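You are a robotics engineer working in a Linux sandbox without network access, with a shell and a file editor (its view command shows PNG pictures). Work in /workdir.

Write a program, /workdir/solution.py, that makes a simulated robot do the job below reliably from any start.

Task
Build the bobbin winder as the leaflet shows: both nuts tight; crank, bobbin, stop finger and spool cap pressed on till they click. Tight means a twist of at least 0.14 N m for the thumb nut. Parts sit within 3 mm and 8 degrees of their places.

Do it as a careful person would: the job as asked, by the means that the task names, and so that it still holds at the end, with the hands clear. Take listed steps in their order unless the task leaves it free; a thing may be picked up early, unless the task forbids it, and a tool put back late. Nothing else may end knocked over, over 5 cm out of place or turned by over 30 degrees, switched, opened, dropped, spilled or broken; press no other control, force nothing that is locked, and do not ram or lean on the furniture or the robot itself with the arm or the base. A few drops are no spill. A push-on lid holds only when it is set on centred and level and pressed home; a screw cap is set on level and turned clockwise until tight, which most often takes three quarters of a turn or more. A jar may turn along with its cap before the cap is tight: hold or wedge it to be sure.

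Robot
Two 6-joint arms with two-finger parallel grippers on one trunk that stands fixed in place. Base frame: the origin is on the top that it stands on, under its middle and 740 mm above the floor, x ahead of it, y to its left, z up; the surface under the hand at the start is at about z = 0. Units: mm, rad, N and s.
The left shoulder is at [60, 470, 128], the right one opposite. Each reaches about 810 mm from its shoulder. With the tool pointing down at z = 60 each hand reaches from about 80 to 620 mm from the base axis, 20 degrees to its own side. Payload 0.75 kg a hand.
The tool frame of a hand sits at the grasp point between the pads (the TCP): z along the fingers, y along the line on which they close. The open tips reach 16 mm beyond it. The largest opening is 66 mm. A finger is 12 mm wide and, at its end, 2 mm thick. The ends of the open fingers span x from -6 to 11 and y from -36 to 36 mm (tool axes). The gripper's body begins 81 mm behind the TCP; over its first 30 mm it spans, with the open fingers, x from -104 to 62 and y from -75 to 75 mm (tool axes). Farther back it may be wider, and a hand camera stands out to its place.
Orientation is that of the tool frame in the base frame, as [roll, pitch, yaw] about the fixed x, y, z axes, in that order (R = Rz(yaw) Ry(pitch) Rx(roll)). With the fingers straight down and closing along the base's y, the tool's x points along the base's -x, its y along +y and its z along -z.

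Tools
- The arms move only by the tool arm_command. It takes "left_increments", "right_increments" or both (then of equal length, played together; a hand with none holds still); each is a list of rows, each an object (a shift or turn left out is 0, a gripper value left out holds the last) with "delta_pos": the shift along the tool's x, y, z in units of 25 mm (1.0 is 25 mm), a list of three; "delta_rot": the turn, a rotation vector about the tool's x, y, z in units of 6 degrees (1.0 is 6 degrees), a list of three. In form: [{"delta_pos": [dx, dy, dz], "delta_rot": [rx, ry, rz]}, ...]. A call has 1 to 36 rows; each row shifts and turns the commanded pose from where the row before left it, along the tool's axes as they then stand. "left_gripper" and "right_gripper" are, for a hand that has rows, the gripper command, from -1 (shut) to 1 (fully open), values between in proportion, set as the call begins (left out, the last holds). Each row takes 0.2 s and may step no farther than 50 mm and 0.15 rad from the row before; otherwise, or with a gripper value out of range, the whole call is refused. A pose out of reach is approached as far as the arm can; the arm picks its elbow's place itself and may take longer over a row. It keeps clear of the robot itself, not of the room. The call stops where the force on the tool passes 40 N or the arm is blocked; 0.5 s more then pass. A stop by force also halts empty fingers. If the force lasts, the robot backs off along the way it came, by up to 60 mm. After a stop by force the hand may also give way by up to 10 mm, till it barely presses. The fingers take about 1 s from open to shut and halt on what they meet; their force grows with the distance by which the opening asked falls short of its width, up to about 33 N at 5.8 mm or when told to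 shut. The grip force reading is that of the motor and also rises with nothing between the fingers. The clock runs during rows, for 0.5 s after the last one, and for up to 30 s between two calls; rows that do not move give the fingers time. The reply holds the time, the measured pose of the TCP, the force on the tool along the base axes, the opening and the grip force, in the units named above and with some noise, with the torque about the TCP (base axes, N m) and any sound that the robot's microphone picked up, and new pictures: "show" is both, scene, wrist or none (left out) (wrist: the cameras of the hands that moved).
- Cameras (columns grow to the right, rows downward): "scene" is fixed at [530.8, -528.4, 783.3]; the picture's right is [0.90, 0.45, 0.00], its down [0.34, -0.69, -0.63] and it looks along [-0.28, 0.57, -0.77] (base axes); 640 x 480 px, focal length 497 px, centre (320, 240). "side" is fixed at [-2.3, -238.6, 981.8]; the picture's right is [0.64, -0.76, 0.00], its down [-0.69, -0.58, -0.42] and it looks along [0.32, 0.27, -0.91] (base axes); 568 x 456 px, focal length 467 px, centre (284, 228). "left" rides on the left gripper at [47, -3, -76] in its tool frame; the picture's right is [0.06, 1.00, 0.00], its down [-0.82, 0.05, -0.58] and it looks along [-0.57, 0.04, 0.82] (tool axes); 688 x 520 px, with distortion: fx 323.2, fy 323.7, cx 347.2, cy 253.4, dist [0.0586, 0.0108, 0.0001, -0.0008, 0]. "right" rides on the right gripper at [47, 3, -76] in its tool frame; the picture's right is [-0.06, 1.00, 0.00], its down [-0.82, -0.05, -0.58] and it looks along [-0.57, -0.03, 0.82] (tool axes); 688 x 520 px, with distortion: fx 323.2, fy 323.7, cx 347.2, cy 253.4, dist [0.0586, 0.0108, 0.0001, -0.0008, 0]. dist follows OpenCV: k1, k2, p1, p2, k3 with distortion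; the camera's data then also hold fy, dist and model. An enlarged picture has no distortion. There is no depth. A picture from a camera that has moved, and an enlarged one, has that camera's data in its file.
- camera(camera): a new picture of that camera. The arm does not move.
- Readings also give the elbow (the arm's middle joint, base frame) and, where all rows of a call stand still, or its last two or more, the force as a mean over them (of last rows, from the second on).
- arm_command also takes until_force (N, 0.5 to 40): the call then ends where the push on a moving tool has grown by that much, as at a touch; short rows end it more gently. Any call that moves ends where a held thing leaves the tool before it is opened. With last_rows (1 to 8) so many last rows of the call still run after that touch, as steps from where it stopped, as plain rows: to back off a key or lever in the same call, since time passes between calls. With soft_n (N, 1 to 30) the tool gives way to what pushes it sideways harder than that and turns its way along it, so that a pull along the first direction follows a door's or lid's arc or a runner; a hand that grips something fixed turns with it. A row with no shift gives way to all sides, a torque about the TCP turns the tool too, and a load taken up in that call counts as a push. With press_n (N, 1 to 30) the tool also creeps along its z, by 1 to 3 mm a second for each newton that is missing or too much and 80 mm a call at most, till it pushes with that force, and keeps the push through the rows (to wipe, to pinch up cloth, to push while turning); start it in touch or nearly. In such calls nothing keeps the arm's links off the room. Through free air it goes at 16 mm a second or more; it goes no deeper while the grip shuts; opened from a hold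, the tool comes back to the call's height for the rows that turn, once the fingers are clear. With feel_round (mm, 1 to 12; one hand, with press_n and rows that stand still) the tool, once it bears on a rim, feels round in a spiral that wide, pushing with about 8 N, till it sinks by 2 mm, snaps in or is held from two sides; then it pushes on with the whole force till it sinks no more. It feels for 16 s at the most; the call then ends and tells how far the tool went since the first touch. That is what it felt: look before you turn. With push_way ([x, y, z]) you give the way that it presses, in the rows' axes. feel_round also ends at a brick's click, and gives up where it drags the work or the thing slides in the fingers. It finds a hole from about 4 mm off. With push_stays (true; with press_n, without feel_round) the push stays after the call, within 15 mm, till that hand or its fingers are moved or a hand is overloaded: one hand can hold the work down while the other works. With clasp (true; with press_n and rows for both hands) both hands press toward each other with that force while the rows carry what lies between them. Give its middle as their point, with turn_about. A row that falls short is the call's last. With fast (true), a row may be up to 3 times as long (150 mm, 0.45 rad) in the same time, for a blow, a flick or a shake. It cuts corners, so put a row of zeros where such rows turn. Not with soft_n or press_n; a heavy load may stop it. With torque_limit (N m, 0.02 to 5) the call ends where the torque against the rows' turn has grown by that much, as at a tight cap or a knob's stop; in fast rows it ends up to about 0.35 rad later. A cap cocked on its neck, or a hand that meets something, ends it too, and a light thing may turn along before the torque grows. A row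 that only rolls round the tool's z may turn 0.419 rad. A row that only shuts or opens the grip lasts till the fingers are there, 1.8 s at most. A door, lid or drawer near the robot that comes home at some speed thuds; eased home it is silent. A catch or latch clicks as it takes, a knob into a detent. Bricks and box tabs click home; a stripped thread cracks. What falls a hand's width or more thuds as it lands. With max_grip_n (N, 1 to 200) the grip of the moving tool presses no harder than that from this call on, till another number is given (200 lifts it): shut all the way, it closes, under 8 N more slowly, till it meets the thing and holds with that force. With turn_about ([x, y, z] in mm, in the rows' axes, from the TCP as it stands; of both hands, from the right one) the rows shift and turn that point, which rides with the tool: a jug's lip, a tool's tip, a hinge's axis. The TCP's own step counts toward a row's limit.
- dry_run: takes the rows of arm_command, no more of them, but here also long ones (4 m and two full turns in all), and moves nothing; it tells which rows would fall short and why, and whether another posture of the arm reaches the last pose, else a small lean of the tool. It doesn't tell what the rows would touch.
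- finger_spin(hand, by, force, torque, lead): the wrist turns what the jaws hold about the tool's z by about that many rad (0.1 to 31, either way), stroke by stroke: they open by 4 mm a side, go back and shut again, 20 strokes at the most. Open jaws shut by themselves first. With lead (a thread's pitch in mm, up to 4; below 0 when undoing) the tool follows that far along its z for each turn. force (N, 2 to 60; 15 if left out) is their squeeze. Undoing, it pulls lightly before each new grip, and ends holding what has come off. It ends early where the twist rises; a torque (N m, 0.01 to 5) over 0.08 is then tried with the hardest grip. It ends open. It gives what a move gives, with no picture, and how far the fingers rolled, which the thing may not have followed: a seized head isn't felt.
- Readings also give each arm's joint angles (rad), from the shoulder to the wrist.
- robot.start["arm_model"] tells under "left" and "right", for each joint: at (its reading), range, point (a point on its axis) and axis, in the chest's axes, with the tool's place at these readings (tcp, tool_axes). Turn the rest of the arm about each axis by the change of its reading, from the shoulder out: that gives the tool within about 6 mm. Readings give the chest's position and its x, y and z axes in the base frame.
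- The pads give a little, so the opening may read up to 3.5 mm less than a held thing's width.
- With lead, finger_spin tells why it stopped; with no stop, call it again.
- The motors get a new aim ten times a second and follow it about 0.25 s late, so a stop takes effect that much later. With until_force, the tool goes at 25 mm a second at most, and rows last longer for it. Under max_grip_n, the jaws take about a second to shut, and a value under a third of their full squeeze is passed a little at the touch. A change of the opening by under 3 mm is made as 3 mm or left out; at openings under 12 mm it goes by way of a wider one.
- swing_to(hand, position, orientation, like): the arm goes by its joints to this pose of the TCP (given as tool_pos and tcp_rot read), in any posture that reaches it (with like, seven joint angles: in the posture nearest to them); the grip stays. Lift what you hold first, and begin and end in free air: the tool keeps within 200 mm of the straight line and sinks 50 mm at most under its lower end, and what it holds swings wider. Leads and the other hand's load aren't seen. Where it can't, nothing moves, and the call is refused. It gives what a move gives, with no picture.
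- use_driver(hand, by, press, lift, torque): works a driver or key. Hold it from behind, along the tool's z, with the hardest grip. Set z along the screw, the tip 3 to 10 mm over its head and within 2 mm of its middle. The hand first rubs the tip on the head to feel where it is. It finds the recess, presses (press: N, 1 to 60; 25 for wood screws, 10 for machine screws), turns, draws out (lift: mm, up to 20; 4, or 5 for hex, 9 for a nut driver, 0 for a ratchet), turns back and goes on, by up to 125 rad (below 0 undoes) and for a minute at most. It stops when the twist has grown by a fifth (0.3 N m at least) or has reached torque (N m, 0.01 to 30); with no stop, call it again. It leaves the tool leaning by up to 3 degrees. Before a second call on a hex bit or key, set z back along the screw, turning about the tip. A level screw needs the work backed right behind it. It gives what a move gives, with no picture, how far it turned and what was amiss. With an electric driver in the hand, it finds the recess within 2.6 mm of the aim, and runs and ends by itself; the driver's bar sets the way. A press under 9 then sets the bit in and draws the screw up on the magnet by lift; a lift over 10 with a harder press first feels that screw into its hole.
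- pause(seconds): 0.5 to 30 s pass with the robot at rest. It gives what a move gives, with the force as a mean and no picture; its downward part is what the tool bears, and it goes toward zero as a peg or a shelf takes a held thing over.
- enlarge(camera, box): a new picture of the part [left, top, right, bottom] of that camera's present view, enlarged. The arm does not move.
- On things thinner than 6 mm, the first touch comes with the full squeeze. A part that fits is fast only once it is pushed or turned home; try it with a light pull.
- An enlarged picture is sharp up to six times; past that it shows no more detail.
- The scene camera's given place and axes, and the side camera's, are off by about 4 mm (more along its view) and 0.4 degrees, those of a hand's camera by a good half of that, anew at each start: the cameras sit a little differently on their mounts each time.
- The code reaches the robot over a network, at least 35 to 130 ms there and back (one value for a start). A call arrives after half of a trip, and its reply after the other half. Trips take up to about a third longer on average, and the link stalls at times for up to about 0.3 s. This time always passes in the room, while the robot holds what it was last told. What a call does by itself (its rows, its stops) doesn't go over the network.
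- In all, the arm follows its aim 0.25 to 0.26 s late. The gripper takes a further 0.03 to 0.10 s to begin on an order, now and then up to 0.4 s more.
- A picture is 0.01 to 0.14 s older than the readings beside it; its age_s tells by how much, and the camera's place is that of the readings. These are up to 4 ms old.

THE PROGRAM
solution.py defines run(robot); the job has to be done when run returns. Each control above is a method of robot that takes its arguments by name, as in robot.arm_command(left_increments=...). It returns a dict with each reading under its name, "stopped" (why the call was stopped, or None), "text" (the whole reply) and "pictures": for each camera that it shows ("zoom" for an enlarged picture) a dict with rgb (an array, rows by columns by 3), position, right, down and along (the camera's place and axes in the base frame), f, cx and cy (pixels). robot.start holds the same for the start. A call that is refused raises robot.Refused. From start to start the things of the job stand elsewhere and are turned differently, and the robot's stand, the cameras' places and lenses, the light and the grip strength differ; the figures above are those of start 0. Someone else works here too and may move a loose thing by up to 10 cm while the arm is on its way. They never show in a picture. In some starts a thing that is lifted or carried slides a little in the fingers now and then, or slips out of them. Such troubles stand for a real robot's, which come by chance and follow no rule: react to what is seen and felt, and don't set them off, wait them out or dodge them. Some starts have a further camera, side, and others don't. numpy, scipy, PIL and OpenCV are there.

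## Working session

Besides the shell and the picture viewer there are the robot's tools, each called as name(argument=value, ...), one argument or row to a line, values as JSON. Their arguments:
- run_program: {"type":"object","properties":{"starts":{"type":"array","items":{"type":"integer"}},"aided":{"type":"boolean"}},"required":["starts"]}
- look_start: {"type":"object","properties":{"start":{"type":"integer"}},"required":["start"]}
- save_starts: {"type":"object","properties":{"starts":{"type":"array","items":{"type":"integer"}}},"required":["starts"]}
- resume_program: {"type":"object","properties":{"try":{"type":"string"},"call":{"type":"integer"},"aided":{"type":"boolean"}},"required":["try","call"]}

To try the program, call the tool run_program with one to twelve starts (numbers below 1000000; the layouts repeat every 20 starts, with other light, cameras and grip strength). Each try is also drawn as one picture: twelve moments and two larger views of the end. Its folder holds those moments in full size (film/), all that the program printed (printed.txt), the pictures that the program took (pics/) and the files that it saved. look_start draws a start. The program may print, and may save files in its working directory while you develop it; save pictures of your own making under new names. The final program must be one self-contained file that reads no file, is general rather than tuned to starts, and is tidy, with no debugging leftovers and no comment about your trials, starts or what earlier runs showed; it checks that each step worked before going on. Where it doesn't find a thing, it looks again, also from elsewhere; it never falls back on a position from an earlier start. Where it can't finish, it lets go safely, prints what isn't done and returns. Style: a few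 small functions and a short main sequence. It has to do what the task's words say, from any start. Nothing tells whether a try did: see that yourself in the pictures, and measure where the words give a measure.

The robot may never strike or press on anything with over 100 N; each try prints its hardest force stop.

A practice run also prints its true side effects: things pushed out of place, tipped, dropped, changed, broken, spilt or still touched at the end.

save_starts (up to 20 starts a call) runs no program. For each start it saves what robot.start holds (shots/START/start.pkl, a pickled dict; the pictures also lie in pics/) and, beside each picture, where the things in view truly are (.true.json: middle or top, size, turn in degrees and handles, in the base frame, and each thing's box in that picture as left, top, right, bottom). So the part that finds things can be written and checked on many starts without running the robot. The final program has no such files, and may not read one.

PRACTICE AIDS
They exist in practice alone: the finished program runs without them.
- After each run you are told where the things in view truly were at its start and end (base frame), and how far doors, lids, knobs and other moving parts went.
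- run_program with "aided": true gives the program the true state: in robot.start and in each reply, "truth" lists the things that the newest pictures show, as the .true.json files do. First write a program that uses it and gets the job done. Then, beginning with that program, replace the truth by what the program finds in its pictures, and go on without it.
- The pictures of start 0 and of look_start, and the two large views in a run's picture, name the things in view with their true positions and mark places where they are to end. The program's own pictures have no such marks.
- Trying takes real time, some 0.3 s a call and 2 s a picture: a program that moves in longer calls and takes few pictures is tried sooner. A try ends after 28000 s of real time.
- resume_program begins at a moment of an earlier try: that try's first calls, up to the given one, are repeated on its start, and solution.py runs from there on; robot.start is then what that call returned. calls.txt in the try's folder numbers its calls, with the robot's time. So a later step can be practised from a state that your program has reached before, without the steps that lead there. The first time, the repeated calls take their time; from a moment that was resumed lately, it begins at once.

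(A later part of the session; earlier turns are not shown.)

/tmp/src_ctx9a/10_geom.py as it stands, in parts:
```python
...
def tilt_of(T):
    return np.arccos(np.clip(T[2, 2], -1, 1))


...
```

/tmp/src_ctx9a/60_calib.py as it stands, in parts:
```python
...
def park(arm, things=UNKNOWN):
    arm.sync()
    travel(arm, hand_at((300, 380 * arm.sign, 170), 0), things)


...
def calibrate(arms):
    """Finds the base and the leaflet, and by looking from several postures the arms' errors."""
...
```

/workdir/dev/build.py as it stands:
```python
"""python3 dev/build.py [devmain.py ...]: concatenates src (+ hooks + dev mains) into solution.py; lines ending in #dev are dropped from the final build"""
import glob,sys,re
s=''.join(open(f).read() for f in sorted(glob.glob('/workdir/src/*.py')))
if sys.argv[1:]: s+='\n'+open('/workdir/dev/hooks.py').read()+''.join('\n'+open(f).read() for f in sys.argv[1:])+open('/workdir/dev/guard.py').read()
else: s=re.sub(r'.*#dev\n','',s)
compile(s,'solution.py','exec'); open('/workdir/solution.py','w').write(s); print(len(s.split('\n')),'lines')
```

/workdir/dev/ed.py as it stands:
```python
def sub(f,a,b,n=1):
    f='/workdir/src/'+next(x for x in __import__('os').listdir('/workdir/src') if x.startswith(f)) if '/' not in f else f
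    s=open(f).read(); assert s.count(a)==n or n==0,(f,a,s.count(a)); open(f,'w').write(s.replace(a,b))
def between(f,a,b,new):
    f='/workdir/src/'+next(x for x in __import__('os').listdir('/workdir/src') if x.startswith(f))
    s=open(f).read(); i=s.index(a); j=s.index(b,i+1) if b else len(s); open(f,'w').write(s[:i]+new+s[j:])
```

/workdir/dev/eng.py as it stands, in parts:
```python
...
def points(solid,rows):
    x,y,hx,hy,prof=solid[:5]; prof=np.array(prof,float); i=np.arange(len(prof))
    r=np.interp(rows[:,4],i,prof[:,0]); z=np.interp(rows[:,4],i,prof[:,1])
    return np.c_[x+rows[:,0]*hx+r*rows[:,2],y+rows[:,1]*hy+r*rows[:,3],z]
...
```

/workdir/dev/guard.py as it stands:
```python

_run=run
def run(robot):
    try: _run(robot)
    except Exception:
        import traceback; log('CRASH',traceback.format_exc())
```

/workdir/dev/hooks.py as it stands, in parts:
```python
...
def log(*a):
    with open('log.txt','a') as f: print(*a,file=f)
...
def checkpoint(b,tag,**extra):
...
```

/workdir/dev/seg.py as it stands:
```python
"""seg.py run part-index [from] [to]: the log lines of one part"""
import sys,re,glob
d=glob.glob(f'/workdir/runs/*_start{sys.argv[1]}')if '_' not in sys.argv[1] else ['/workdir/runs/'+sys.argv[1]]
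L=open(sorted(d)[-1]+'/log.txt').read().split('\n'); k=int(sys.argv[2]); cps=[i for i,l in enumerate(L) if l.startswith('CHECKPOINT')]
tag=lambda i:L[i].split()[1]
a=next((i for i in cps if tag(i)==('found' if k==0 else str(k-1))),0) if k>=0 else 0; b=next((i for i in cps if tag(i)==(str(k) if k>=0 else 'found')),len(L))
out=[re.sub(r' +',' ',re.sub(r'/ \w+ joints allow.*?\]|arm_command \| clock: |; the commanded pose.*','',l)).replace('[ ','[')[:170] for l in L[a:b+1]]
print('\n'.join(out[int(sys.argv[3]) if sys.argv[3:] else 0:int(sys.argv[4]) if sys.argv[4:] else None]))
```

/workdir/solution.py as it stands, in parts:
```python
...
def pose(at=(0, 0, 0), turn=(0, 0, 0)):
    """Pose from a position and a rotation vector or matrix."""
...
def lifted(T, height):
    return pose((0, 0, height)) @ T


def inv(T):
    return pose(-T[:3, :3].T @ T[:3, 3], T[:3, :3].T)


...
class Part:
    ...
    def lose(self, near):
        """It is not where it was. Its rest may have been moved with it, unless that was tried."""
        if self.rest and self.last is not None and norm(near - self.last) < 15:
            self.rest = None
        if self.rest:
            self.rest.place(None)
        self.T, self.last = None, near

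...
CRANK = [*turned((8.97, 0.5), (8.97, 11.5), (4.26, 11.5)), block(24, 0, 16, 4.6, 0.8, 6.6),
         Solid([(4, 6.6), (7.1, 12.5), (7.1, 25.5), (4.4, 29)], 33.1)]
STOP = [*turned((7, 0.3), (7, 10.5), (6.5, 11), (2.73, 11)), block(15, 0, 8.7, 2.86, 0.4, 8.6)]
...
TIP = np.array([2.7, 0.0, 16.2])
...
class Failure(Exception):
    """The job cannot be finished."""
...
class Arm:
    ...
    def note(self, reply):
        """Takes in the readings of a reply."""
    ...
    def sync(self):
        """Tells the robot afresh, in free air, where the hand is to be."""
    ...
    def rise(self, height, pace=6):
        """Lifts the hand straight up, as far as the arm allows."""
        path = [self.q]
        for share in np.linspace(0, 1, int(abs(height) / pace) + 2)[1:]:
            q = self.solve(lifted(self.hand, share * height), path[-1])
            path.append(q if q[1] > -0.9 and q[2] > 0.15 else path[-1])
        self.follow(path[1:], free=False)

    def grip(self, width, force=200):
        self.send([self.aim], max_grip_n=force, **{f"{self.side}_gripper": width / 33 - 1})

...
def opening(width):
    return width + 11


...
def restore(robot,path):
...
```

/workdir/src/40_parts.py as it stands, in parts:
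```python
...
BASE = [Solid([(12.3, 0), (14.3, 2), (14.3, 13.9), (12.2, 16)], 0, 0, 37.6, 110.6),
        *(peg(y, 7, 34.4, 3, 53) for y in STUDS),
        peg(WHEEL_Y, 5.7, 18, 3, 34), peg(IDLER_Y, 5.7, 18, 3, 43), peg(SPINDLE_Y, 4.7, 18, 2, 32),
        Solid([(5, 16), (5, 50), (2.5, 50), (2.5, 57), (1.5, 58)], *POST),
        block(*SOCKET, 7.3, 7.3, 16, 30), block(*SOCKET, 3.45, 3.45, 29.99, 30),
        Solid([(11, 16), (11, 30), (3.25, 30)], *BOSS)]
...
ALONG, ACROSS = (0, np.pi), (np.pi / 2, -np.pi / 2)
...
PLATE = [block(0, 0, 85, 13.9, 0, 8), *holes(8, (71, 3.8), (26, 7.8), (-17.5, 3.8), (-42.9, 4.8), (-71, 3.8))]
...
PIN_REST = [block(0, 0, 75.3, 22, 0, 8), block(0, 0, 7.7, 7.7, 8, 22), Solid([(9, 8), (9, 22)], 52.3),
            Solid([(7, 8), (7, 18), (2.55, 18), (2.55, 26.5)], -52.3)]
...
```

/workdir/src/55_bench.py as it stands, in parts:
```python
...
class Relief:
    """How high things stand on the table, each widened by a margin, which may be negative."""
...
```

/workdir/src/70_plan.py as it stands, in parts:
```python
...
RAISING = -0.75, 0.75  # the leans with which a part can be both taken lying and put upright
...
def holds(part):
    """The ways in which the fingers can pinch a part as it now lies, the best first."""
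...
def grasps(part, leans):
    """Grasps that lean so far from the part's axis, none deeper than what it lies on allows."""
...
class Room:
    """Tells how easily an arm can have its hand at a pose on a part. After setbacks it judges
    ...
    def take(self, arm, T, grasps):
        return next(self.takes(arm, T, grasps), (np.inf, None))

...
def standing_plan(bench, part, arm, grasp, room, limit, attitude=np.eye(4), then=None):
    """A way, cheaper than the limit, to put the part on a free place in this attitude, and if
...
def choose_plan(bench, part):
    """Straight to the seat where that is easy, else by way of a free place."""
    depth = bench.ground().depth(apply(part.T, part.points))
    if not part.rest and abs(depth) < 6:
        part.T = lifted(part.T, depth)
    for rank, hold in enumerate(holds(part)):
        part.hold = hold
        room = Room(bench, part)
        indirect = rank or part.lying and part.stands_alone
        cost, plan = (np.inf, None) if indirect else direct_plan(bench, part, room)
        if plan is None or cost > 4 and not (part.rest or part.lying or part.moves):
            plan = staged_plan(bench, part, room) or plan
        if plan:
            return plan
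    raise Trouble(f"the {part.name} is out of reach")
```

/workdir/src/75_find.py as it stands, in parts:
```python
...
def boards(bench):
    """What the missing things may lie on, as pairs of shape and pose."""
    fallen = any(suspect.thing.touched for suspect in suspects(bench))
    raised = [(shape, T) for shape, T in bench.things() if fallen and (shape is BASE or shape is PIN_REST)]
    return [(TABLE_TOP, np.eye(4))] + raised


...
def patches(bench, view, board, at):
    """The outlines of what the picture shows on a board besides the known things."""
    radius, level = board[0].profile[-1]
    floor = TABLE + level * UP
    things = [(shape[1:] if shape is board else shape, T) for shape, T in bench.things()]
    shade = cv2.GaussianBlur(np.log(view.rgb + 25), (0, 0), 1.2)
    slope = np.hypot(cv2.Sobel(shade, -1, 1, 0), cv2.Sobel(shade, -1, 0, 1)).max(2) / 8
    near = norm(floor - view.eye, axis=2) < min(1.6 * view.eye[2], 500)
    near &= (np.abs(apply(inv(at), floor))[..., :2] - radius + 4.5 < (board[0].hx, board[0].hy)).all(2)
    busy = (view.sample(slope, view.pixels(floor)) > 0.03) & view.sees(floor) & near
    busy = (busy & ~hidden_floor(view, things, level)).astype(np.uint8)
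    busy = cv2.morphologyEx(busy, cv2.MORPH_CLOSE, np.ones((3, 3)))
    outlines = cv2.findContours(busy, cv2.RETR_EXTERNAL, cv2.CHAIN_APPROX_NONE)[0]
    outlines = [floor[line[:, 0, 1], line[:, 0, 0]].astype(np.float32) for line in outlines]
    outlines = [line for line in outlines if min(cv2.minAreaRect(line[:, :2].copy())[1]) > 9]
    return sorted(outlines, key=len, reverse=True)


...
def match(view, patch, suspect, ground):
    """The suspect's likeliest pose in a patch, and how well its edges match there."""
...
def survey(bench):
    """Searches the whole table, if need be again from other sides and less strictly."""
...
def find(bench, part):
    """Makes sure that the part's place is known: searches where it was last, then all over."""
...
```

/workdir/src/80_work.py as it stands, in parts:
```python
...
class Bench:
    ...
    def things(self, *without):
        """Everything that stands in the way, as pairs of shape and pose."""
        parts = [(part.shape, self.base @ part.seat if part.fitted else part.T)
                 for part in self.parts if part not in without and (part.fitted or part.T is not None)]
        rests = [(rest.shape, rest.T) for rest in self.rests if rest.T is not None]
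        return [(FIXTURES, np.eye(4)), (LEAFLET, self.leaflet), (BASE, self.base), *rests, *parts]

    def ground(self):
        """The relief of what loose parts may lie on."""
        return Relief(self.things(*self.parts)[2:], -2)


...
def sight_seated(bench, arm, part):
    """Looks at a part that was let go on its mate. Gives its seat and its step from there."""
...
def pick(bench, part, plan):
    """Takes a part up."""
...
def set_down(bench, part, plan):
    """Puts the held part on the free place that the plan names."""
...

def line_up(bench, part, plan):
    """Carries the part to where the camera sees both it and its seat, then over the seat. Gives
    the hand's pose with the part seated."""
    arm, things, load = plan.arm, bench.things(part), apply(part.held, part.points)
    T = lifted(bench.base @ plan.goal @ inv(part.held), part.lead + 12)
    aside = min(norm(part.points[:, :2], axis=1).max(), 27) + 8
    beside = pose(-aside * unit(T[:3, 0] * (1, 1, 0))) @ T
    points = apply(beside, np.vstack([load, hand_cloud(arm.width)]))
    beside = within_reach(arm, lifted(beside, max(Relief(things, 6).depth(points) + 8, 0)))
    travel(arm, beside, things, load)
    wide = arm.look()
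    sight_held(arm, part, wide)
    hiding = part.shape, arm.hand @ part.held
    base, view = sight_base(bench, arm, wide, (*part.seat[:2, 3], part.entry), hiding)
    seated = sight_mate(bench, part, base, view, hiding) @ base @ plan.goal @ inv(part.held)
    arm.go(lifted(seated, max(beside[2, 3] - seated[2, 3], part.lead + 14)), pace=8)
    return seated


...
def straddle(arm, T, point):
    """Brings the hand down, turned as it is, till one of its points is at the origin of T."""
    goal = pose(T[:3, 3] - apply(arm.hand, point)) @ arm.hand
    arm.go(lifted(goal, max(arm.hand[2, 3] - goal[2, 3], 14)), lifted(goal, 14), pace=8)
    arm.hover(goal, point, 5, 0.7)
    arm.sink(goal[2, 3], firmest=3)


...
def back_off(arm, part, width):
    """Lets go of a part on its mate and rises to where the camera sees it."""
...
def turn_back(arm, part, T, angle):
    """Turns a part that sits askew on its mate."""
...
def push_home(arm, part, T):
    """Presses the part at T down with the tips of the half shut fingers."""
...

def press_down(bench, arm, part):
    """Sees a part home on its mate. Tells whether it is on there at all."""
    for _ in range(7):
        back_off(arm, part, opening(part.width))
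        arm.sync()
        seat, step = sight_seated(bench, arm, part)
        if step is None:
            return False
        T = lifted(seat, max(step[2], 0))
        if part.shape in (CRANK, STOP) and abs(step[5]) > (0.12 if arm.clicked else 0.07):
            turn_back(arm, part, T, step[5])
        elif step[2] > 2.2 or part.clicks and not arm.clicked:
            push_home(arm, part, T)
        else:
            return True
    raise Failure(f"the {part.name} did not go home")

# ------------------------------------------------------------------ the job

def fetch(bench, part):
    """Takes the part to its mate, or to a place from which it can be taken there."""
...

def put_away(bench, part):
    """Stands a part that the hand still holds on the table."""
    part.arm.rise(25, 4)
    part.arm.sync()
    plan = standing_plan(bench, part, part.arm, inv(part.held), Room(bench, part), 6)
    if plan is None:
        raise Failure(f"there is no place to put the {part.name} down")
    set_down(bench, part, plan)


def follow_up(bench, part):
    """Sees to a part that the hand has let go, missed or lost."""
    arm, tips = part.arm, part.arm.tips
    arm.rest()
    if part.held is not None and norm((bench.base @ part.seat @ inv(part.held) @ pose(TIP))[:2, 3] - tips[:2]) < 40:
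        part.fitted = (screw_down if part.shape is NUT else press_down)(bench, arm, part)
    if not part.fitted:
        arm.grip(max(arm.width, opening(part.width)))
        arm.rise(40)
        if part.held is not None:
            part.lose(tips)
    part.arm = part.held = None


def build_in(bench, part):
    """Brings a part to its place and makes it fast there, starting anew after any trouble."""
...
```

```bash
cd /workdir && cat /tmp/tf.txt | tail -1; python3 dev/seg.py 041_start85 9 | cut -c1-110 | head -32; grep -c "press z" runs/040_*/log.txt | tr '\n' ' '; python3 - <<'EOF'
import glob,re,collections
C=collections.Counter()
for f in sorted(glob.glob('runs/038*/log.txt')+glob.glob('runs/040*/log.txt')):
    name=None;n=0;prev=''
    for l in open(f):
        if l.startswith('PLAN'): name=re.match(r'PLAN (.*?) (left|right)',l)[1]
        if 'press z' in l and prev.startswith('  inspect'): n+=1
        if l.startswith('CHECKPOINT'): C[name,n]+=1; n=0
        if not l.startswith('   call'): prev=l
print({k:v for k,v in C.items() if k[1]})
EOF
grep -n "DROPPED\|left the tool" runs/041_start8[0-7]/log.txt runs/040_start74/log.txt runs/039_start80/log.txt | grep -i "plate\|stop f\|nut\|pin\|bobbin\|call" | cut -c1-75
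```

```text
33 views 7 zooms 15 23s missing set() far {} weak ['crank 0.54 ', 'spindle 0.53 ', 'bobbin 0.51 ']
CHECKPOINT 8 1019 clock 1536.9 15:12:43 cpu 207
 dry 1020 every row is in reach
PLAN stop finger right 1020 seated yaw 47 0 lean -0
 seen 1025 [-1.04 1.13 0.99 -0.06 -0.06 -0.22] score 0.77 share 0.78
 grasp [1.07 1.59 0.49 0.3 -0.39 0.27] width 12.8
DROPPED stop finger 1035 [231.78 -206.98 61.72] in base frame [-29.37 -137.93 61.72]
TROUBLE 1035 dropped (array([231.78, -206.98, 61.72]), 24.8)
 found stop finger 0.66 [187.62 -229.07 -0.65] tilt 0
PLAN stop finger right 1043 seated yaw 193 180 lean -0
 seen 1048 [-1.31 1.2 0.59 -0.25 0.3 0.05] score 0.76 share 0.77
 grasp [-0.09 1.58 -0.11 0.15 -0.03 -0.05] width 12.8
 held 1058 [-0.24 -0.16 -0.31 0.92 0.64 -4.3 ] tilt 0.5 share 0.74 0.74 pinch [2.11 -0.05 10.78]
 base 1059 [-0.43 0.62 -0.59 0.09 0.22 0.22] share 0.68
 engage True 1067 [-0.15 -0.98 -5.39 -0.74 0.08 0.12] F [-2.1 -4.9 1. ] w 12.8
 down lead 8.0 1068 [0.17 -0.46 -5.69 -0.26 0.54 0.12] F [4.8 10. 2.4] w 12.8
 base 1075 [-0.27 0.13 -0.19 -0.04 0.29 0.06] share 0.74
 inspect 1076 [0.03 0.03 1.45 0.82 -3.76 6.15] score 0.79 share 0.80
 turned back 1089 6.145910709159433 13.0 0.01
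 base 1095 [0.28 -0.05 -0.59 -0.18 0.11 0.01] share 0.74
 inspect 1096 [-0.27 -0.07 0.61 0.59 -1.5 6.02] score 0.81 share 0.82
 turned back 1104 6.02025231278262 13.0 0.01
 base 1110 [-0.15 0.06 -0.44 -0.08 0.15 -0.01] share 0.72
 inspect 1111 [-0.03 -0.19 1.1 0.66 -2.45 -0.21] score 0.79 share 0.80
 press z 61.3 [0.2 0.9 13.9] [-0.94 -10.11 -1.04 1.18 -2.83 2.05] 8.1
 press z 61.3 [1.9 2.1 18.8] [-0.04 -19.77 -6.8 0.08 -3.18 3.66] 8.1
 press z 61.2 [3.5 8.2 26.2] [0.54 -28.19 -9.76 -1.07 -5.12 4.91] 8.1
 press z 61.2 [3.5 6.8 26.5] [0.49 -32.31 -12.62 -0.65 -5.02 4.91] 8.1
 press z 61.2 [1.5 4.1 24.3] [0.45 -36.3 -15.39 -0.24 -4.92 4.92] 8.1
 press z 61.2 [2.7 7.3 29.9] [0.59 -41.42 -18.44 0.24 -5. 3.13] 8.1
 press z 61.2 [-1.2 -1.2 27.3] [0.38 -43.83 -20.48 0.5 -4.84 2.94] 8.1
 press z 61.2 [3.7 9. 33.5] [0.43 -47.94 -22.24 0.88 -5.06 3.05] 8.1
 call 1126 1699.1 / stops so far: 1, the hardest at 40 N / stopped in row 4 (right hand): the force on the too
runs/040_start62/log.txt:11 runs/040_start63/log.txt:10 runs/040_start64/log.txt:17 runs/040_start65/log.txt:7 runs/040_start66/log.txt:12 runs/040_start67/log.txt:9 runs/040_start69/log.txt:10 runs/040_start72/log.txt:11 runs/040_start74/log.txt:0 runs/040_start75/log.txt:10 runs/040_start76/log.txt:17 runs/040_start77/log.txt:10 {('rubber tyre', 3): 1, ('bobbin', 1): 16, ('crank', 1): 17, ('stop finger', 1): 19, ('spool cap', 1): 18, ('rubber tyre', 2): 3, ('bridge plate', 2): 1, ('spool cap', 2): 1, ('thread spool', 1): 1, ('rubber tyre', 1): 1}
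runs/041_start80/log.txt:91:DROPPED bridge plate 326 [208.9   -3.04  69.95]
runs/041_start80/log.txt:101:DROPPED bobbin 360 [286.07  39.41  50.33] in b
runs/041_start80/log.txt:199:DROPPED spool pin 720 [244.89  68.    90.53] i
runs/041_start81/log.txt:72:DROPPED spindle 281 [382.36 135.17  37.32] in b
runs/041_start81/log.txt:89:   call 336 arm_command | clock: 508.4 / left j
runs/041_start81/log.txt:99:DROPPED bobbin 553 [338.18  44.01  56.4 ] in ba
runs/041_start81/log.txt:159:DROPPED stop finger 780 [294.57 -18.9   86.67]
runs/041_start81/log.txt:219:DROPPED spool pin 1232 [290.7  114.77  91.02] 
runs/041_start82/log.txt:87:DROPPED bridge plate 334 [ 266.85 -133.53   71.
runs/041_start82/log.txt:95:DROPPED bobbin 380 [204.09  42.37  50.08] in ba
runs/041_start82/log.txt:149:DROPPED stop finger 558 [ 270.83 -165.29   58.
runs/041_start83/log.txt:56:DROPPED spindle 358 [305.87 130.51  43.66] in b
runs/041_start83/log.txt:79:DROPPED bridge plate 450 [271.59 -53.08  76.25]
runs/041_start83/log.txt:89:DROPPED bobbin 491 [281.78 -42.54  79.22] in ba
runs/041_start83/log.txt:135:DROPPED stop finger 640 [ 255.   -225.59   35.
runs/041_start83/log.txt:247:   call 991 arm_command | clock: 1423.6 / left
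runs/041_start84/log.txt:111:DROPPED bridge plate 389 [194.9  -10.91  78.99
runs/041_start84/log.txt:119:DROPPED bobbin 421 [236.94 121.79  53.54] in b
runs/041_start84/log.txt:228:DROPPED spool pin 2215 [194.76 114.94  91.27] 
runs/041_start85/log.txt:67:DROPPED spindle 305 [384.71 197.83  38.91] in b
runs/041_start85/log.txt:94:DROPPED bridge plate 561 [290.42 -49.96  76.36]
runs/041_start85/log.txt:116:DROPPED thumb nut 648 [ 262.07 -143.24   69.18
runs/041_start85/log.txt:209:DROPPED stop finger 1035 [ 231.78 -206.98   61
runs/041_start85/log.txt:299:DROPPED spool pin 1274 [287.17  16.57  90.74] 
runs/041_start86/log.txt:69:DROPPED spindle 284 [275.63   9.44  38.64] in b
runs/041_start86/log.txt:106:DROPPED thumb nut 446 [192.17 -98.65  67.9 ] i
runs/041_start86/log.txt:149:DROPPED bobbin 653 [201.78  60.09  59.22] in b
runs/041_start86/log.txt:201:DROPPED stop finger 840 [ 238.75 -110.59   52.
runs/041_start86/log.txt:259:DROPPED spool pin 1075 [187.94  63.62  91.16] 
runs/041_start87/log.txt:47:DROPPED bridge plate 366 [269.87 -13.34  79.92]
runs/041_start87/log.txt:142:DROPPED spool pin 703 [298.8  120.92  93.21] i
runs/040_start74/log.txt:75:   call 300 arm_command | clock: 458.0 / right 
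runs/039_start80/log.txt:47:DROPPED bridge plate 347 [220.14  -9.41  79.64]
runs/039_start80/log.txt:67:DROPPED thumb nut 409 [ 239.91 -201.48   50.69]
runs/039_start80/log.txt:153:DROPPED bobbin 857 [212.57 -13.12  77.1 ] in b
runs/039_start80/log.txt:218:DROPPED stop finger 1094 [276.6  -33.91  59.77
runs/039_start80/log.txt:236:DROPPED spool pin 1332 [243.29  69.4   90.66] 
```

```bash
cd /workdir && export OMP_NUM_THREADS=1 && cat > /tmp/e10.py <<'EOF'
exec(open('dev/ed.py').read())
between('80','def press_down(','# ------------------------------------------------------------------ the job','''def take_off(bench, arm, part, T):
    """Takes a part that is upside down off its mate and lays it aside."""
    straddle(arm, lifted(T, part.pinch - 3), TIP)
    arm.grip(0)
    part.held, part.free = inv(arm.hand) @ T, False
    put_away(bench, part)
    part.T = part.T @ pose((0, 0, part.points[:, 2].max()), (np.pi, 0, 0))


def press_down(bench, arm, part):
    """Sees a part home on its mate. Tells whether it is on there at all. After a fall the stop
    finger may be upside down, which shows only in that it does not click."""
    pushes = 0
    for _ in range(7):
        back_off(arm, part, opening(part.width))
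        arm.sync()
        seat, step = sight_seated(bench, arm, part)
        if step is None:
            return False
        T = lifted(seat, max(step[2], 0))
        if part.shape is STOP and part.setbacks and pushes > 1 and not arm.clicked:
            take_off(bench, arm, part, T)
            return False
        if part.shape in (CRANK, STOP) and abs(step[5]) > (0.12 if arm.clicked else 0.07):
            turn_back(arm, part, T, step[5])
        elif step[2] > 2.2 or part.clicks and not arm.clicked:
            push_home(arm, part, T)
            pushes += 1
        else:
            return True
    raise Failure(f"the {part.name} did not go home")

''')
# put_away belongs with the other ways of putting
import re
s=open('src/80_work.py').read(); a=s.index('def put_away('); b=s.index('def follow_up('); f=s[a:b]; s=s[:a]+s[b:]; a=s.index('def line_up('); open('src/80_work.py','w').write(s[:a]+f+s[a:])
EOF
python3 /tmp/e10.py; sed -n '300p;301p' runs/040_start74/calls.txt | cut -c1-200; cat > dev/m_lost.py <<'EOF'
# dev: goes on after a recorded fall; the case is told by the start and the clock
import re
def resumed(robot):
    log('START',time.strftime('%X'),os.getcwd())
    d,k,cp,n=open('/workdir/dev/lost.txt').read().split(); k=int(k)
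    b=restore(robot,f'/workdir/runs/{d}/cp_{cp}.pkl'); robot.n=int(n); b.case=k
    for a in b.arms: a.note(robot.start); a.aim=a.read
    return b
def build(bench):
    part=bench.parts[bench.case]; arm=next(a for a in bench.arms if not a.parked)
    for q in bench.parts:
        if q.T is not None and q.T[0,3]>800: q.fitted=False
    arm.sync(); part.touched=True; part.rest=None; part.setbacks=1; tips=arm.tips
    arm.grip(40); arm.rise(40); part.lose(tips)
    build_in(bench,part); log('RECOVERED',part.name)
EOF
python3 dev/build.py dev/m_lost.py; echo "040_start74 5 4 300" > dev/lost.txt; grep -n "resumed\|def build" solution.py
```

```text
300 458.0 s arm_command
301 458.8 s arm_command
2024 lines
1878:def build_in(bench, part):
1911:def build(bench):
1934:    bench = resumed(robot) or bench  #dev
1998:def resumed(robot):
2005:def resumed(robot):
2011:def build(bench):
```

resume_program(
  try="runs/040_start74",
  call=300,
)

```text
start 74: the program ran to its end; ended at 458 s after 0 calls; force stops 0; side effects: none; picture: runs/042_start74/film.png
truly, at the start (base frame, mm): drive wheel middle [266.0, -149.0, 24.0], turned 174.0 degrees; idler hub middle [193.0, 212.0, 7.0], turned 165.0 degrees; rubber tyre middle [39.0, 161.0, 5.0], turned 73.0 degrees; spindle middle [369.0, -37.0, 23.0], turned 39.0 degrees; bridge plate middle [286.0, 32.0, 16.0], turned -97.0 degrees; spool pin middle [306.0, 171.0, 49.0], turned -97.0 degrees; felt pad middle [319.0, 275.0, 20.0], turned -97.0 degrees; thread spool middle [164.0, 349.0, 26.0], turned -69.0 degrees; thread guide middle [312.0, 223.0, 32.0], turned -97.0 degrees; thumb nut middle [364.0, -231.0, 7.0], turned -52.0 degrees; thumb nut middle [268.0, -224.0, 7.0], turned 38.0 degrees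; crank middle [-28.0, -252.0, 8.0], turned 136.0 degrees; bobbin middle [352.0, 96.0, 6.0], turned -38.0 degrees; stop finger middle [94.0, -4.0, 6.0], turned 4.0 degrees; spool cap middle [120.0, -294.0, 6.0], turned 34.0 degrees; pin rest middle [312.0, 223.0, 13.0], turned -97.0 degrees
truly, at the end (base frame, mm): drive wheel middle [156.0, -15.0, 42.0], turned -170.0 degrees; idler hub middle [156.0, 28.0, 25.0], turned 136.0 degrees; rubber tyre middle [156.0, 28.0, 26.0], turned 78.0 degrees; spindle middle [156.0, 54.0, 41.0], turned 69.0 degrees; bridge plate middle [156.0, 11.0, 38.0], turned -90.0 degrees; spool pin middle [306.0, 171.0, 49.0], turned -97.0 degrees; felt pad middle [319.0, 275.0, 20.0], turned -97.0 degrees; thread spool middle [164.0, 349.0, 26.0], turned -69.0 degrees; thread guide middle [312.0, 223.0, 32.0], turned -97.0 degrees; thumb nut middle [364.0, -231.0, 7.0], turned -52.0 degrees; thumb nut middle [149.0, -178.0, 7.0], turned 35.0 degrees; crank middle [-28.0, -252.0, 8.0], turned 136.0 degrees; bobbin middle [352.0, 96.0, 6.0], turned -38.0 degrees; stop finger middle [94.0, -4.0, 6.0], turned 4.0 degrees; spool cap middle [120.0, -294.0, 6.0], turned 34.0 degrees; winder base middle [170.0, 30.0, 29.0], turned -90.0 degrees
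```

```bash
cd /workdir && cat runs/042_start74/log.txt | tail -20
```

```text
CRASH Traceback (most recent call last):
  File "solution.py", line 2021, in run
    try: _run(robot)
         ~~~~^^^^^^^
  File "solution.py", line 1933, in run
    bench = Bench(robot)
  File "solution.py", line 1472, in __init__
    self.robot, self.arms = robot, [Arm(robot, side) for side in ("right", "left")]
                                    ~~~^^^^^^^^^^^^^
  File "solution.py", line 562, in __init__
    view = View(start["pictures"][side])
                ~~~~~~~~~~~~~~~~~^^^^^^
KeyError: 'right'
```

```bash
cd /workdir && echo "Bench.__init__=lambda s,robot: None" >> dev/m_lost.py && python3 dev/build.py dev/m_lost.py
```

```text
2025 lines
```

resume_program(
  try="runs/040_start74",
  call=300,
)

```text
start 74: the program ran to its end; ended at 797 s after 203 calls; force stops 0; side effects: none; picture: runs/043_start74/film.png
truly, at the start (base frame, mm): drive wheel middle [266.0, -149.0, 24.0], turned 174.0 degrees; idler hub middle [193.0, 212.0, 7.0], turned 165.0 degrees; rubber tyre middle [39.0, 161.0, 5.0], turned 73.0 degrees; spindle middle [369.0, -37.0, 23.0], turned 39.0 degrees; bridge plate middle [286.0, 32.0, 16.0], turned -97.0 degrees; spool pin middle [306.0, 171.0, 49.0], turned -97.0 degrees; felt pad middle [319.0, 275.0, 20.0], turned -97.0 degrees; thread spool middle [164.0, 349.0, 26.0], turned -69.0 degrees; thread guide middle [312.0, 223.0, 32.0], turned -97.0 degrees; thumb nut middle [364.0, -231.0, 7.0], turned -52.0 degrees; thumb nut middle [268.0, -224.0, 7.0], turned 38.0 degrees; crank middle [-28.0, -252.0, 8.0], turned 136.0 degrees; bobbin middle [352.0, 96.0, 6.0], turned -38.0 degrees; stop finger middle [94.0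, -4.0, 6.0], turned 4.0 degrees; spool cap middle [120.0, -294.0, 6.0], turned 34.0 degrees; pin rest middle [312.0, 223.0, 13.0], turned -97.0 degrees
truly, at the end (base frame, mm): drive wheel middle [156.0, -15.0, 42.0], turned -170.0 degrees; rubber tyre middle [156.0, 28.0, 26.0], turned 78.0 degrees; spindle middle [156.0, 54.0, 41.0], turned 69.0 degrees; bridge plate middle [156.0, 11.0, 38.0], turned -90.0 degrees; spool pin middle [306.0, 171.0, 49.0], turned -97.0 degrees; felt pad middle [319.0, 275.0, 20.0], turned -97.0 degrees; thread spool middle [164.0, 349.0, 26.0], turned -69.0 degrees; thread guide middle [312.0, 223.0, 32.0], turned -97.0 degrees; thumb nut middle [364.0, -231.0, 7.0], turned -52.0 degrees; thumb nut middle [151.0, -40.0, 49.0], turned 118.0 degrees; crank middle [-28.0, -252.0, 8.0], turned 136.0 degrees; bobbin middle [352.0, 96.0, 6.0], turned -38.0 degrees; stop finger middle [94.0, -4.0, 6.0], turned 4.0 degrees; spool cap middle [120.0, -294.0, 6.0], turned 34.0 degrees; pin rest middle [312.0, 223.0, 13.0], turned -97.0 degrees; thread cone middle [550.0, 525.0, 57.0], turned -20.0 degrees
Stopped: the thumb nut was not found
Not fitted: thumb nut, thumb nut, bobbin, crank, stop finger, thread guide, spool pin, felt pad, thread spool, spool cap
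```

```bash
cd /workdir && d=$(ls -d runs/* | tail -1); echo $d; cut -c1-150 $d/log.txt | sed 's/  */ /g' | grep -v "^ base\|^ stroke" | head -50
```

```text
runs/043_start74
START 16:45:52 /workdir/runs/043_start74
 found stop finger 0.80 [89.32 6.28 -0.86] tilt 0
FAILED 498 the thumb nut was not found
END 796.5
```

```bash
cd /workdir && python3 dev/seg.py 040_start74 5 | cut -c1-130 | head -22; head -8 runs/043_start74/trace.txt | cut -c1-250; grep "^29[89] \|^30[0-3] " runs/040_start74/trace.txt | cut -c1-250; head -5 runs/043_start74/calls.txt; wc -l runs/043_start74/calls.txt
```

```text
CHECKPOINT 4 270 clock 414.1 13:37:51 cpu 83
PLAN thumb nut right 270 seated yaw 45 75 lean -0
 seen 275 [1.01 13.73 1.43 -0.07 0.06 0. ] score 0.10 share 0.34
TROUBLE 275 the thumb nut is not where it was (array([264.22, -224.85, 36.26]), 33.2)
 found thumb nut 0.75 [179.38 -261.93 2.26] tilt 0
 dry 287 every row is in reach
PLAN thumb nut right 287 seated yaw 30 105 lean -0
 seen 292 [-0.51 -2.35 2.16 0.02 0.29 0. ] score 0.84 share 0.71
 grasp [-0.27 -0.4 -1. 0.17 0.04 -0.58] width 20.7
 call 300 458.0 / stopped in row 7 (right hand): the held thing left the tool
TROUBLE 300 stopped in row 7 (right hand): the held thing left the tool
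 found thumb nut 0.64 [146.45 -177.16 -1.09] tilt 0
PLAN thumb nut right 308 seated yaw 105 180 lean -0
 seen 313 [-0.94 -0.93 -1.97 -0.04 -0.12 -0. ] score 0.80 share 0.79
 grasp [-1.02 -0.38 -0.65 -0.16 -0.08 0.44] width 20.5
 held 325 [0.07 -0.05 0.38 -0.06 0.31 0.01] tilt 0.4 share 0.84 0.84 pinch [1.59 -0.07 10.94]
 base 326 [-0.23 -0.97 0.08 0.49 -0.01 -0.26] share 0.70
 engage True 332 [-1.56 -0.59 -3.11 -0.34 -0.01 0.38] F [-1.2 -7.4 2.1] w 20.5
 base 342 [-0.56 -0.21 0.12 0.16 0.04 -0.33] share 0.68
 inspect 343 [0.79 1.04 1.1 -0.27 0.1 -0. ] score 0.35 share 0.59
 call 351 545.3 / stopped in row 20 (right hand): the torque grew by the amount asked
 stroke 351 [13.23 -3.03 6.94] q6 1.15 [-0.3 -1.7 -0.4] -0.03 12.9 True
301 swing_to {'hand': 'right'} [148.0, -35.0, 81.6] [1.375, 0.353, 0.0, 1.587, -0.01, 1.182, -0.475] [-0.9, 0.3, -2.6] [0.11, -0.08, -0.02] 20.5
302 arm_command {'right_increments': 1, 'max_grip_n': 200, 'right_gripper': 0.21212121212121215} [148.4, -36.0, 81.8] [1.375, 0.353, 0.0, 1.585, -0.014, 1.187, -0.475] [-0.5, -3.3, -3.1] [0.19, 0.01, -0.01] 39.5
303 arm_command {'right_increments': 8} [147.8, -34.9, 124.6] [1.377, 0.307, 0.0, 1.504, -0.012, 1.306, -0.471] [-0.2, -0.1, -6.1] [0.19, 0.01, 0.0] 39.5
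304 swing_to {'hand': 'right'} [147.5, -35.2, 125.4] [1.375, 0.307, 0.0, 1.503, -0.01, 1.309, -0.471] [-0.4, 0.6, -1.8] [0.07, -0.07, -0.03] 39.5
305 arm_command {'right_increments': 1, 'max_grip_n': 200, 'right_gripper': 1.0} [147.2, -35.1, 125.6] [1.375, 0.307, 0.0, 1.503, -0.007, 1.309, -0.471] [0.0, 1.0, -1.9] [0.02, -0.06, -0.02] 65.5
306 arm_command {'right_increments': 17} [218.5, -39.5, 174.7] [1.075, 0.463, 0.0, 1.141, 0.337, 1.707, 1.068] [-6.4, -12.2, -3.3] [0.1, -0.13, -0.05] 65.5
307 arm_command {'right_increments': 1, 'show': 'wrist'} [218.0, -39.6, 175.2] [1.073, 0.463, 0.0, 1.14, 0.344, 1.709, 1.075] [1.7, 2.0, -0.3] [-0.15, -0.07, 0.02] 65.5
308 enlarge {'camera': 'right'}
298 arm_command {'right_increments': 1, 'max_grip_n': 200, 'right_gripper': -1.0} [182.5, -260.8, 20.6] [1.042, -0.11, 0.0, 2.468, -0.002, 0.763, 0.494] [-0.4, -1.2, 0.1] [0.04, -0.02, 0.01] 20.7
299 arm_command {'right_increments': 6} [183.7, -259.9, 42.6] [1.044, -0.169, 0.0, 2.433, -0.007, 0.855, 0.497] [0.5, 0.6, -6.6] [0.2, -0.08, -0.02] 20.5
300 arm_command {'right_increments': 13} [165.3, -152.0, 60.9] [1.251, 0.063, 0.0, 2.082, -0.002, 0.972, 0.089] [-0.1, 3.6, 1.0] [-0.24, -0.02, 0.02] 0.0
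301 arm_command {'right_increments': 1} [165.4, -152.1, 61.0] [1.253, 0.063, 0.0, 2.082, -0.003, 0.972, 0.091] [1.2, 0.9, -3.9] [0.06, 0.01, -0.02] 0.0
302 arm_command {'right_increments': 1, 'max_grip_n': 200, 'right_gripper': 0.0} [165.2, -151.8, 61.3] [1.253, 0.063, 0.0, 2.082, -0.002, 0.972, 0.089] [0.6, 2.4, -4.5] [0.06, 0.03, -0.02] 33.1
303 arm_command {'right_increments': 8} [165.2, -150.6, 107.8] [1.253, -0.023, 0.0, 2.012, -0.002, 1.103, 0.091] [-0.4, -0.2, -5.9] [0.17, -0.11, 0.07] 33.1
1 0.9 s swing_to
2 3.8 s arm_command
3 4.6 s swing_to
4 7.3 s arm_command
5 10.1 s arm_command
503 runs/043_start74/calls.txt
```

View /workdir/runs/043_start74/film.png

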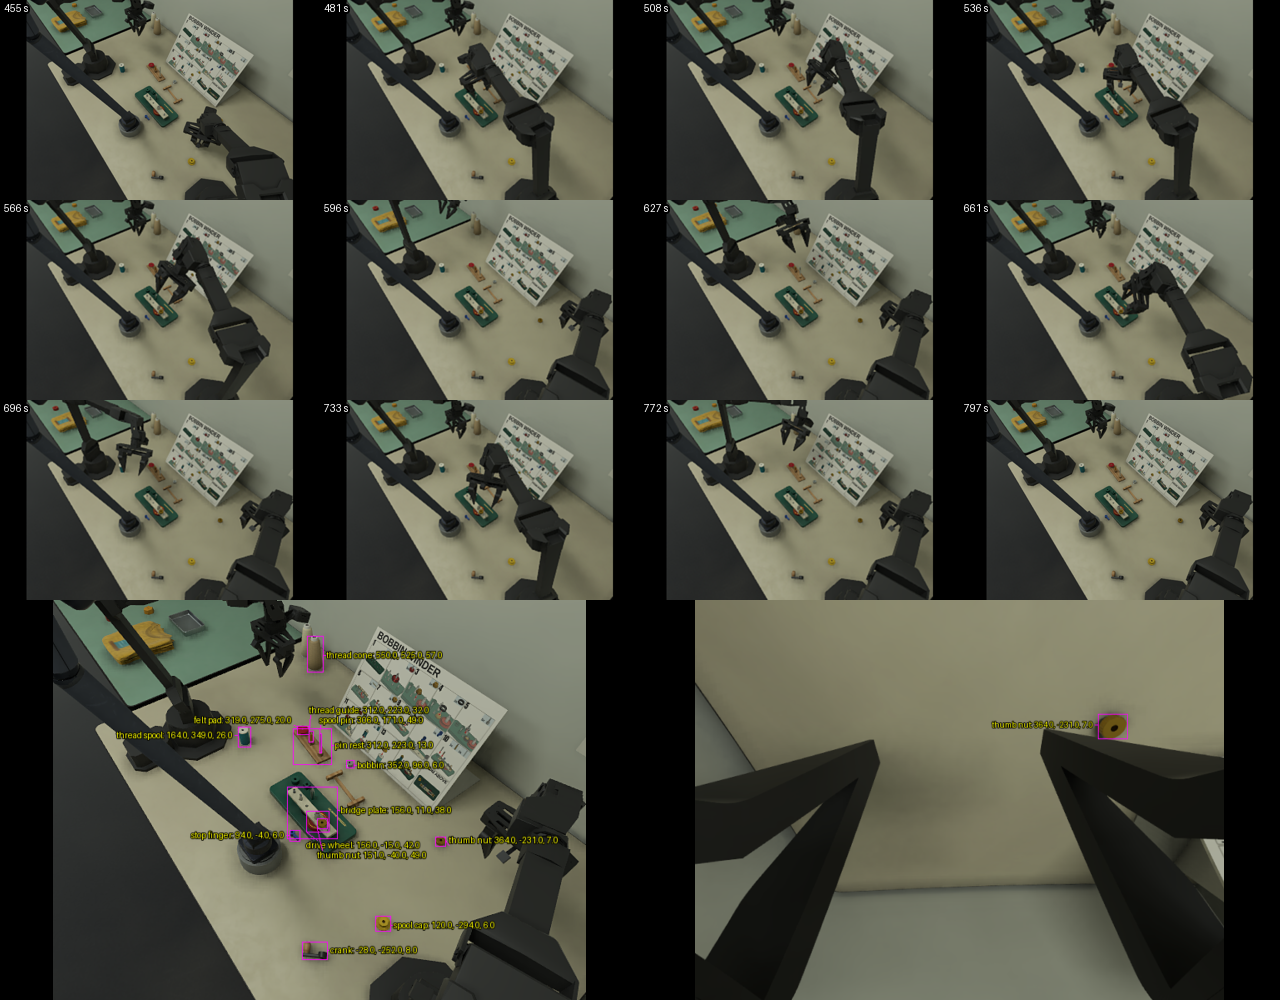

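```bash
cd /workdir && cat > /tmp/e11.py <<'EOF'
exec(open('dev/ed.py').read())
sub('75','''    raised = [(shape, T) for shape, T in bench.things() if fallen and (shape is BASE or shape is PIN_REST)]
''','''    raised = [(shape, T) for shape, T in bench.things() if fallen and shape in (BASE, PLATE, PIN_REST)]
''')
sub('75','''    radius, level = board[0].profile[-1]
''','''    radius, level = np.add(board[0].profile[-1], (0, at[2, 3]))
''')
sub('80','''        return Relief(self.things(*self.parts)[2:], -2)
''','''        loose = [part for part in self.parts if not part.fitted and part.shape is not PLATE]
        return Relief(self.things(*loose, *without)[2:], -2)
''')
sub('80','def ground(self):','def ground(self, *without):')
sub('70','bench.ground().depth','bench.ground(part).depth')
EOF
python3 /tmp/e11.py; python3 dev/build.py dev/m_lost.py; echo "040_start74 5 4 303" > dev/lost.txt; grep -n "shape in (" src/*.py | cut -c1-140
```

```text
2026 lines
src/75_find.py:17:          *((shape, [SIDE]) for shape in (GUIDE, PIN, SPOOL))]
src/75_find.py:41:    raised = [(shape, T) for shape, T in bench.things() if fallen and shape in (BASE, PLATE, PIN_REST)]
src/80_work.py:30:    yaws = np.linspace(-0.6, 0.6, 31) if part.shape in (CRANK, STOP) else [0]
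src/80_work.py:66:    T = best_match([view], edges, spun(part, T), 1.5 * (part.shape in (CRANK, STOP)), 0.5)[0]
src/80_work.py:378:        if part.shape in (CRANK, STOP) and abs(step[5]) > (0.12 if arm.clicked else 0.07):
```

resume_program(
  try="runs/040_start74",
  call=303,
)

```text
start 74: the program ran to its end; ended at 810 s after 214 calls; force stops 0; side effects: none; picture: runs/044_start74/film.png
truly, at the start (base frame, mm): drive wheel middle [266.0, -149.0, 24.0], turned 174.0 degrees; idler hub middle [193.0, 212.0, 7.0], turned 165.0 degrees; rubber tyre middle [39.0, 161.0, 5.0], turned 73.0 degrees; spindle middle [369.0, -37.0, 23.0], turned 39.0 degrees; bridge plate middle [286.0, 32.0, 16.0], turned -97.0 degrees; spool pin middle [306.0, 171.0, 49.0], turned -97.0 degrees; felt pad middle [319.0, 275.0, 20.0], turned -97.0 degrees; thread spool middle [164.0, 349.0, 26.0], turned -69.0 degrees; thread guide middle [312.0, 223.0, 32.0], turned -97.0 degrees; thumb nut middle [364.0, -231.0, 7.0], turned -52.0 degrees; thumb nut middle [268.0, -224.0, 7.0], turned 38.0 degrees; crank middle [-28.0, -252.0, 8.0], turned 136.0 degrees; bobbin middle [352.0, 96.0, 6.0], turned -38.0 degrees; stop finger middle [94.0, -4.0, 6.0], turned 4.0 degrees; spool cap middle [120.0, -294.0, 6.0], turned 34.0 degrees; pin rest middle [312.0, 223.0, 13.0], turned -97.0 degrees
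truly, at the end (base frame, mm): drive wheel middle [155.0, -18.0, 42.0], turned -170.0 degrees; rubber tyre middle [155.0, 25.0, 26.0], turned 77.0 degrees; spindle middle [155.0, 51.0, 41.0], turned 69.0 degrees; bridge plate middle [155.0, 8.0, 38.0], turned -91.0 degrees; spool pin middle [306.0, 171.0, 49.0], turned -97.0 degrees; felt pad middle [319.0, 275.0, 20.0], turned -97.0 degrees; thread spool middle [164.0, 349.0, 26.0], turned -69.0 degrees; thread guide middle [312.0, 223.0, 32.0], turned -97.0 degrees; thumb nut middle [364.0, -231.0, 7.0], turned -52.0 degrees; thumb nut middle [155.0, -63.0, 48.0], turned -18.0 degrees; crank middle [-28.0, -252.0, 8.0], turned 136.0 degrees; bobbin middle [352.0, 96.0, 6.0], turned -38.0 degrees; stop finger middle [94.0, -4.0, 6.0], turned 4.0 degrees; spool cap middle [120.0, -294.0, 6.0], turned 34.0 degrees; pin rest middle [312.0, 223.0, 13.0], turned -97.0 degrees; thread cone middle [550.0, 525.0, 57.0], turned -20.0 degrees
Not fitted: thumb nut, bobbin, crank, stop finger, thread guide, spool pin, felt pad, thread spool, spool cap
```

```bash
cd /workdir && d=$(ls -d runs/* | tail -1); echo $d; cut -c1-150 $d/log.txt | sed 's/  */ /g' | grep -v "^ base\|^ stroke" | head -50
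```

```text
runs/044_start74
START 16:54:21 /workdir/runs/044_start74
 found thumb nut 0.56 [ 175.03 -186.85 11.01] tilt 90
PLAN thumb nut right 311 [ 160. -180. -0.69] yaw 342 210 lean 43
 seen 316 [ 1.65 -0.42 2.76 -0.08 -0.23 0.75] score 0.63 share 0.79
 grasp [-0.57 0.5 -0.14 0.19 -0.01 0.03] width 20.7
 held 327 [ 0.14 -0.06 0.61 0.11 -0.03 0. ] tilt 0.2 share 0.87 0.87 pinch [ 1.47 -0.05 13.2 ]
 set down [ 0.07 0.41 2.18 0.27 -0.12 0.44] [-2.4 -4.2 10.5]
PLAN thumb nut right 335 seated yaw 0 45 lean -0
 seen 340 [-0.72 -1.44 2.46 0.09 0.15 0. ] score 0.84 share 0.74
 grasp [-0.94 -0.71 0.01 -0. -0.04 0.05] width 20.7
 held 350 [ 0.19 -0.05 0.58 -0.05 0.15 -0. ] tilt 0.6 share 0.85 0.85 pinch [ 0.93 -0.06 11.79]
 engage True 357 [ 0.67 -0.36 -3.57 -0.41 -0.33 -0.03] F [-0.7 -7.6 7.3] w 20.7
 inspect 368 [ 0.64 0.31 6.48 -0.03 -0.15 0. ] score 0.83 share 0.83
 inspect 383 [0.88 0.26 5.99 0. 0.02 0. ] score 0.82 share 0.83
 inspect 408 [ 0.93 0.15 5.19 -0.04 -0.01 -0. ] score 0.85 share 0.83
 inspect 424 [ 0.94 0.22 4.22 -0.08 -0.08 0. ] score 0.84 share 0.83
 inspect 441 [ 0.92 0.26 3.48 -0.22 -0.2 -0. ] score 0.83 share 0.83
 inspect 457 [ 0.84 0.15 2.35 -0.15 0.16 0. ] score 0.84 share 0.82
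 inspect 473 [ 0.87 0.27 1.82 0.08 0.08 -0. ] score 0.84 share 0.82
 call 483 arm_command | clock: 767.8 / right joints allow a turn about the tool's z of: [1.745, -4.363] / stopped in row 22 (right hand): the torque
 inspect 490 [ 0.21 -0.51 2.32 -0.46 0.41 0. ] score 0.82 share 0.80
 tighten 504 [0.22, 0.24, 0.16, 0.15, 0.19, 0.24] 20.5
 inspect 512 [ 0.08 -0.55 2.52 -0.37 0.9 0. ] score 0.83 share 0.82
RECOVERED thumb nut
END 810.0
```

```bash
cd /workdir && cat > dev/m_flip.py <<'EOF'
# dev: turns a nut and the stop finger upside down, to practise the recovery
def capsize(bench,part):
    for stage in (0,1):
        part.hold=holds(part)[1 if part.shape is STOP and not stage else 0]; room=Room(bench,part); plan=None
        for arm in bench.arms:
            cost,grasp=room.take(arm,part.T,grasps(part,np.add(RAISING,np.pi*stage)))
            if grasp is None: continue
            sides=[part.T@pose(turn=t*grasp[:3,1]) for t in ACROSS]
            att=pose(turn=(np.pi,0,0)) if stage else min(sides,key=lambda T:(T@grasp)[2,2])
            plan=plan or standing_plan(bench,part,arm,grasp,room,6,att)
        part.plan,part.arm,part.free=plan,plan.arm,False
        pick(bench,part,plan); set_down(bench,part,plan); at=part.T[:3,3]; follow_up(bench,part)
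        part.lose(at); find(bench,part)
    log('CAPSIZED',part.name,tilt_of(part.T)); part.setbacks=1
def build(bench):
    for arm in bench.arms: park(arm)
    bench.base, bench.leaflet = calibrate(bench.arms)
    survey(bench); checkpoint(bench,'found')
    nut,stop=bench.parts[5],bench.parts[9]
    try:
        capsize(bench,nut)
        for _ in range(6):
            try:
                find(bench,nut)
                if tilt_of(nut.T)<.2: break
                fetch(bench,nut)
            except Trouble as e: log('TROUBLE',e)
            if nut.arm: follow_up(bench,nut)
        nut.lose(nut.T[:3,3]); find(bench,nut); log('RIGHTED',tilt_of(nut.T))
    except Exception as e: log('FAILED',repr(e))
    capsize(bench,stop); build_in(bench,stop); log('RECOVERED')
EOF
python3 dev/build.py dev/m_flip.py
```

```text
2041 lines
```

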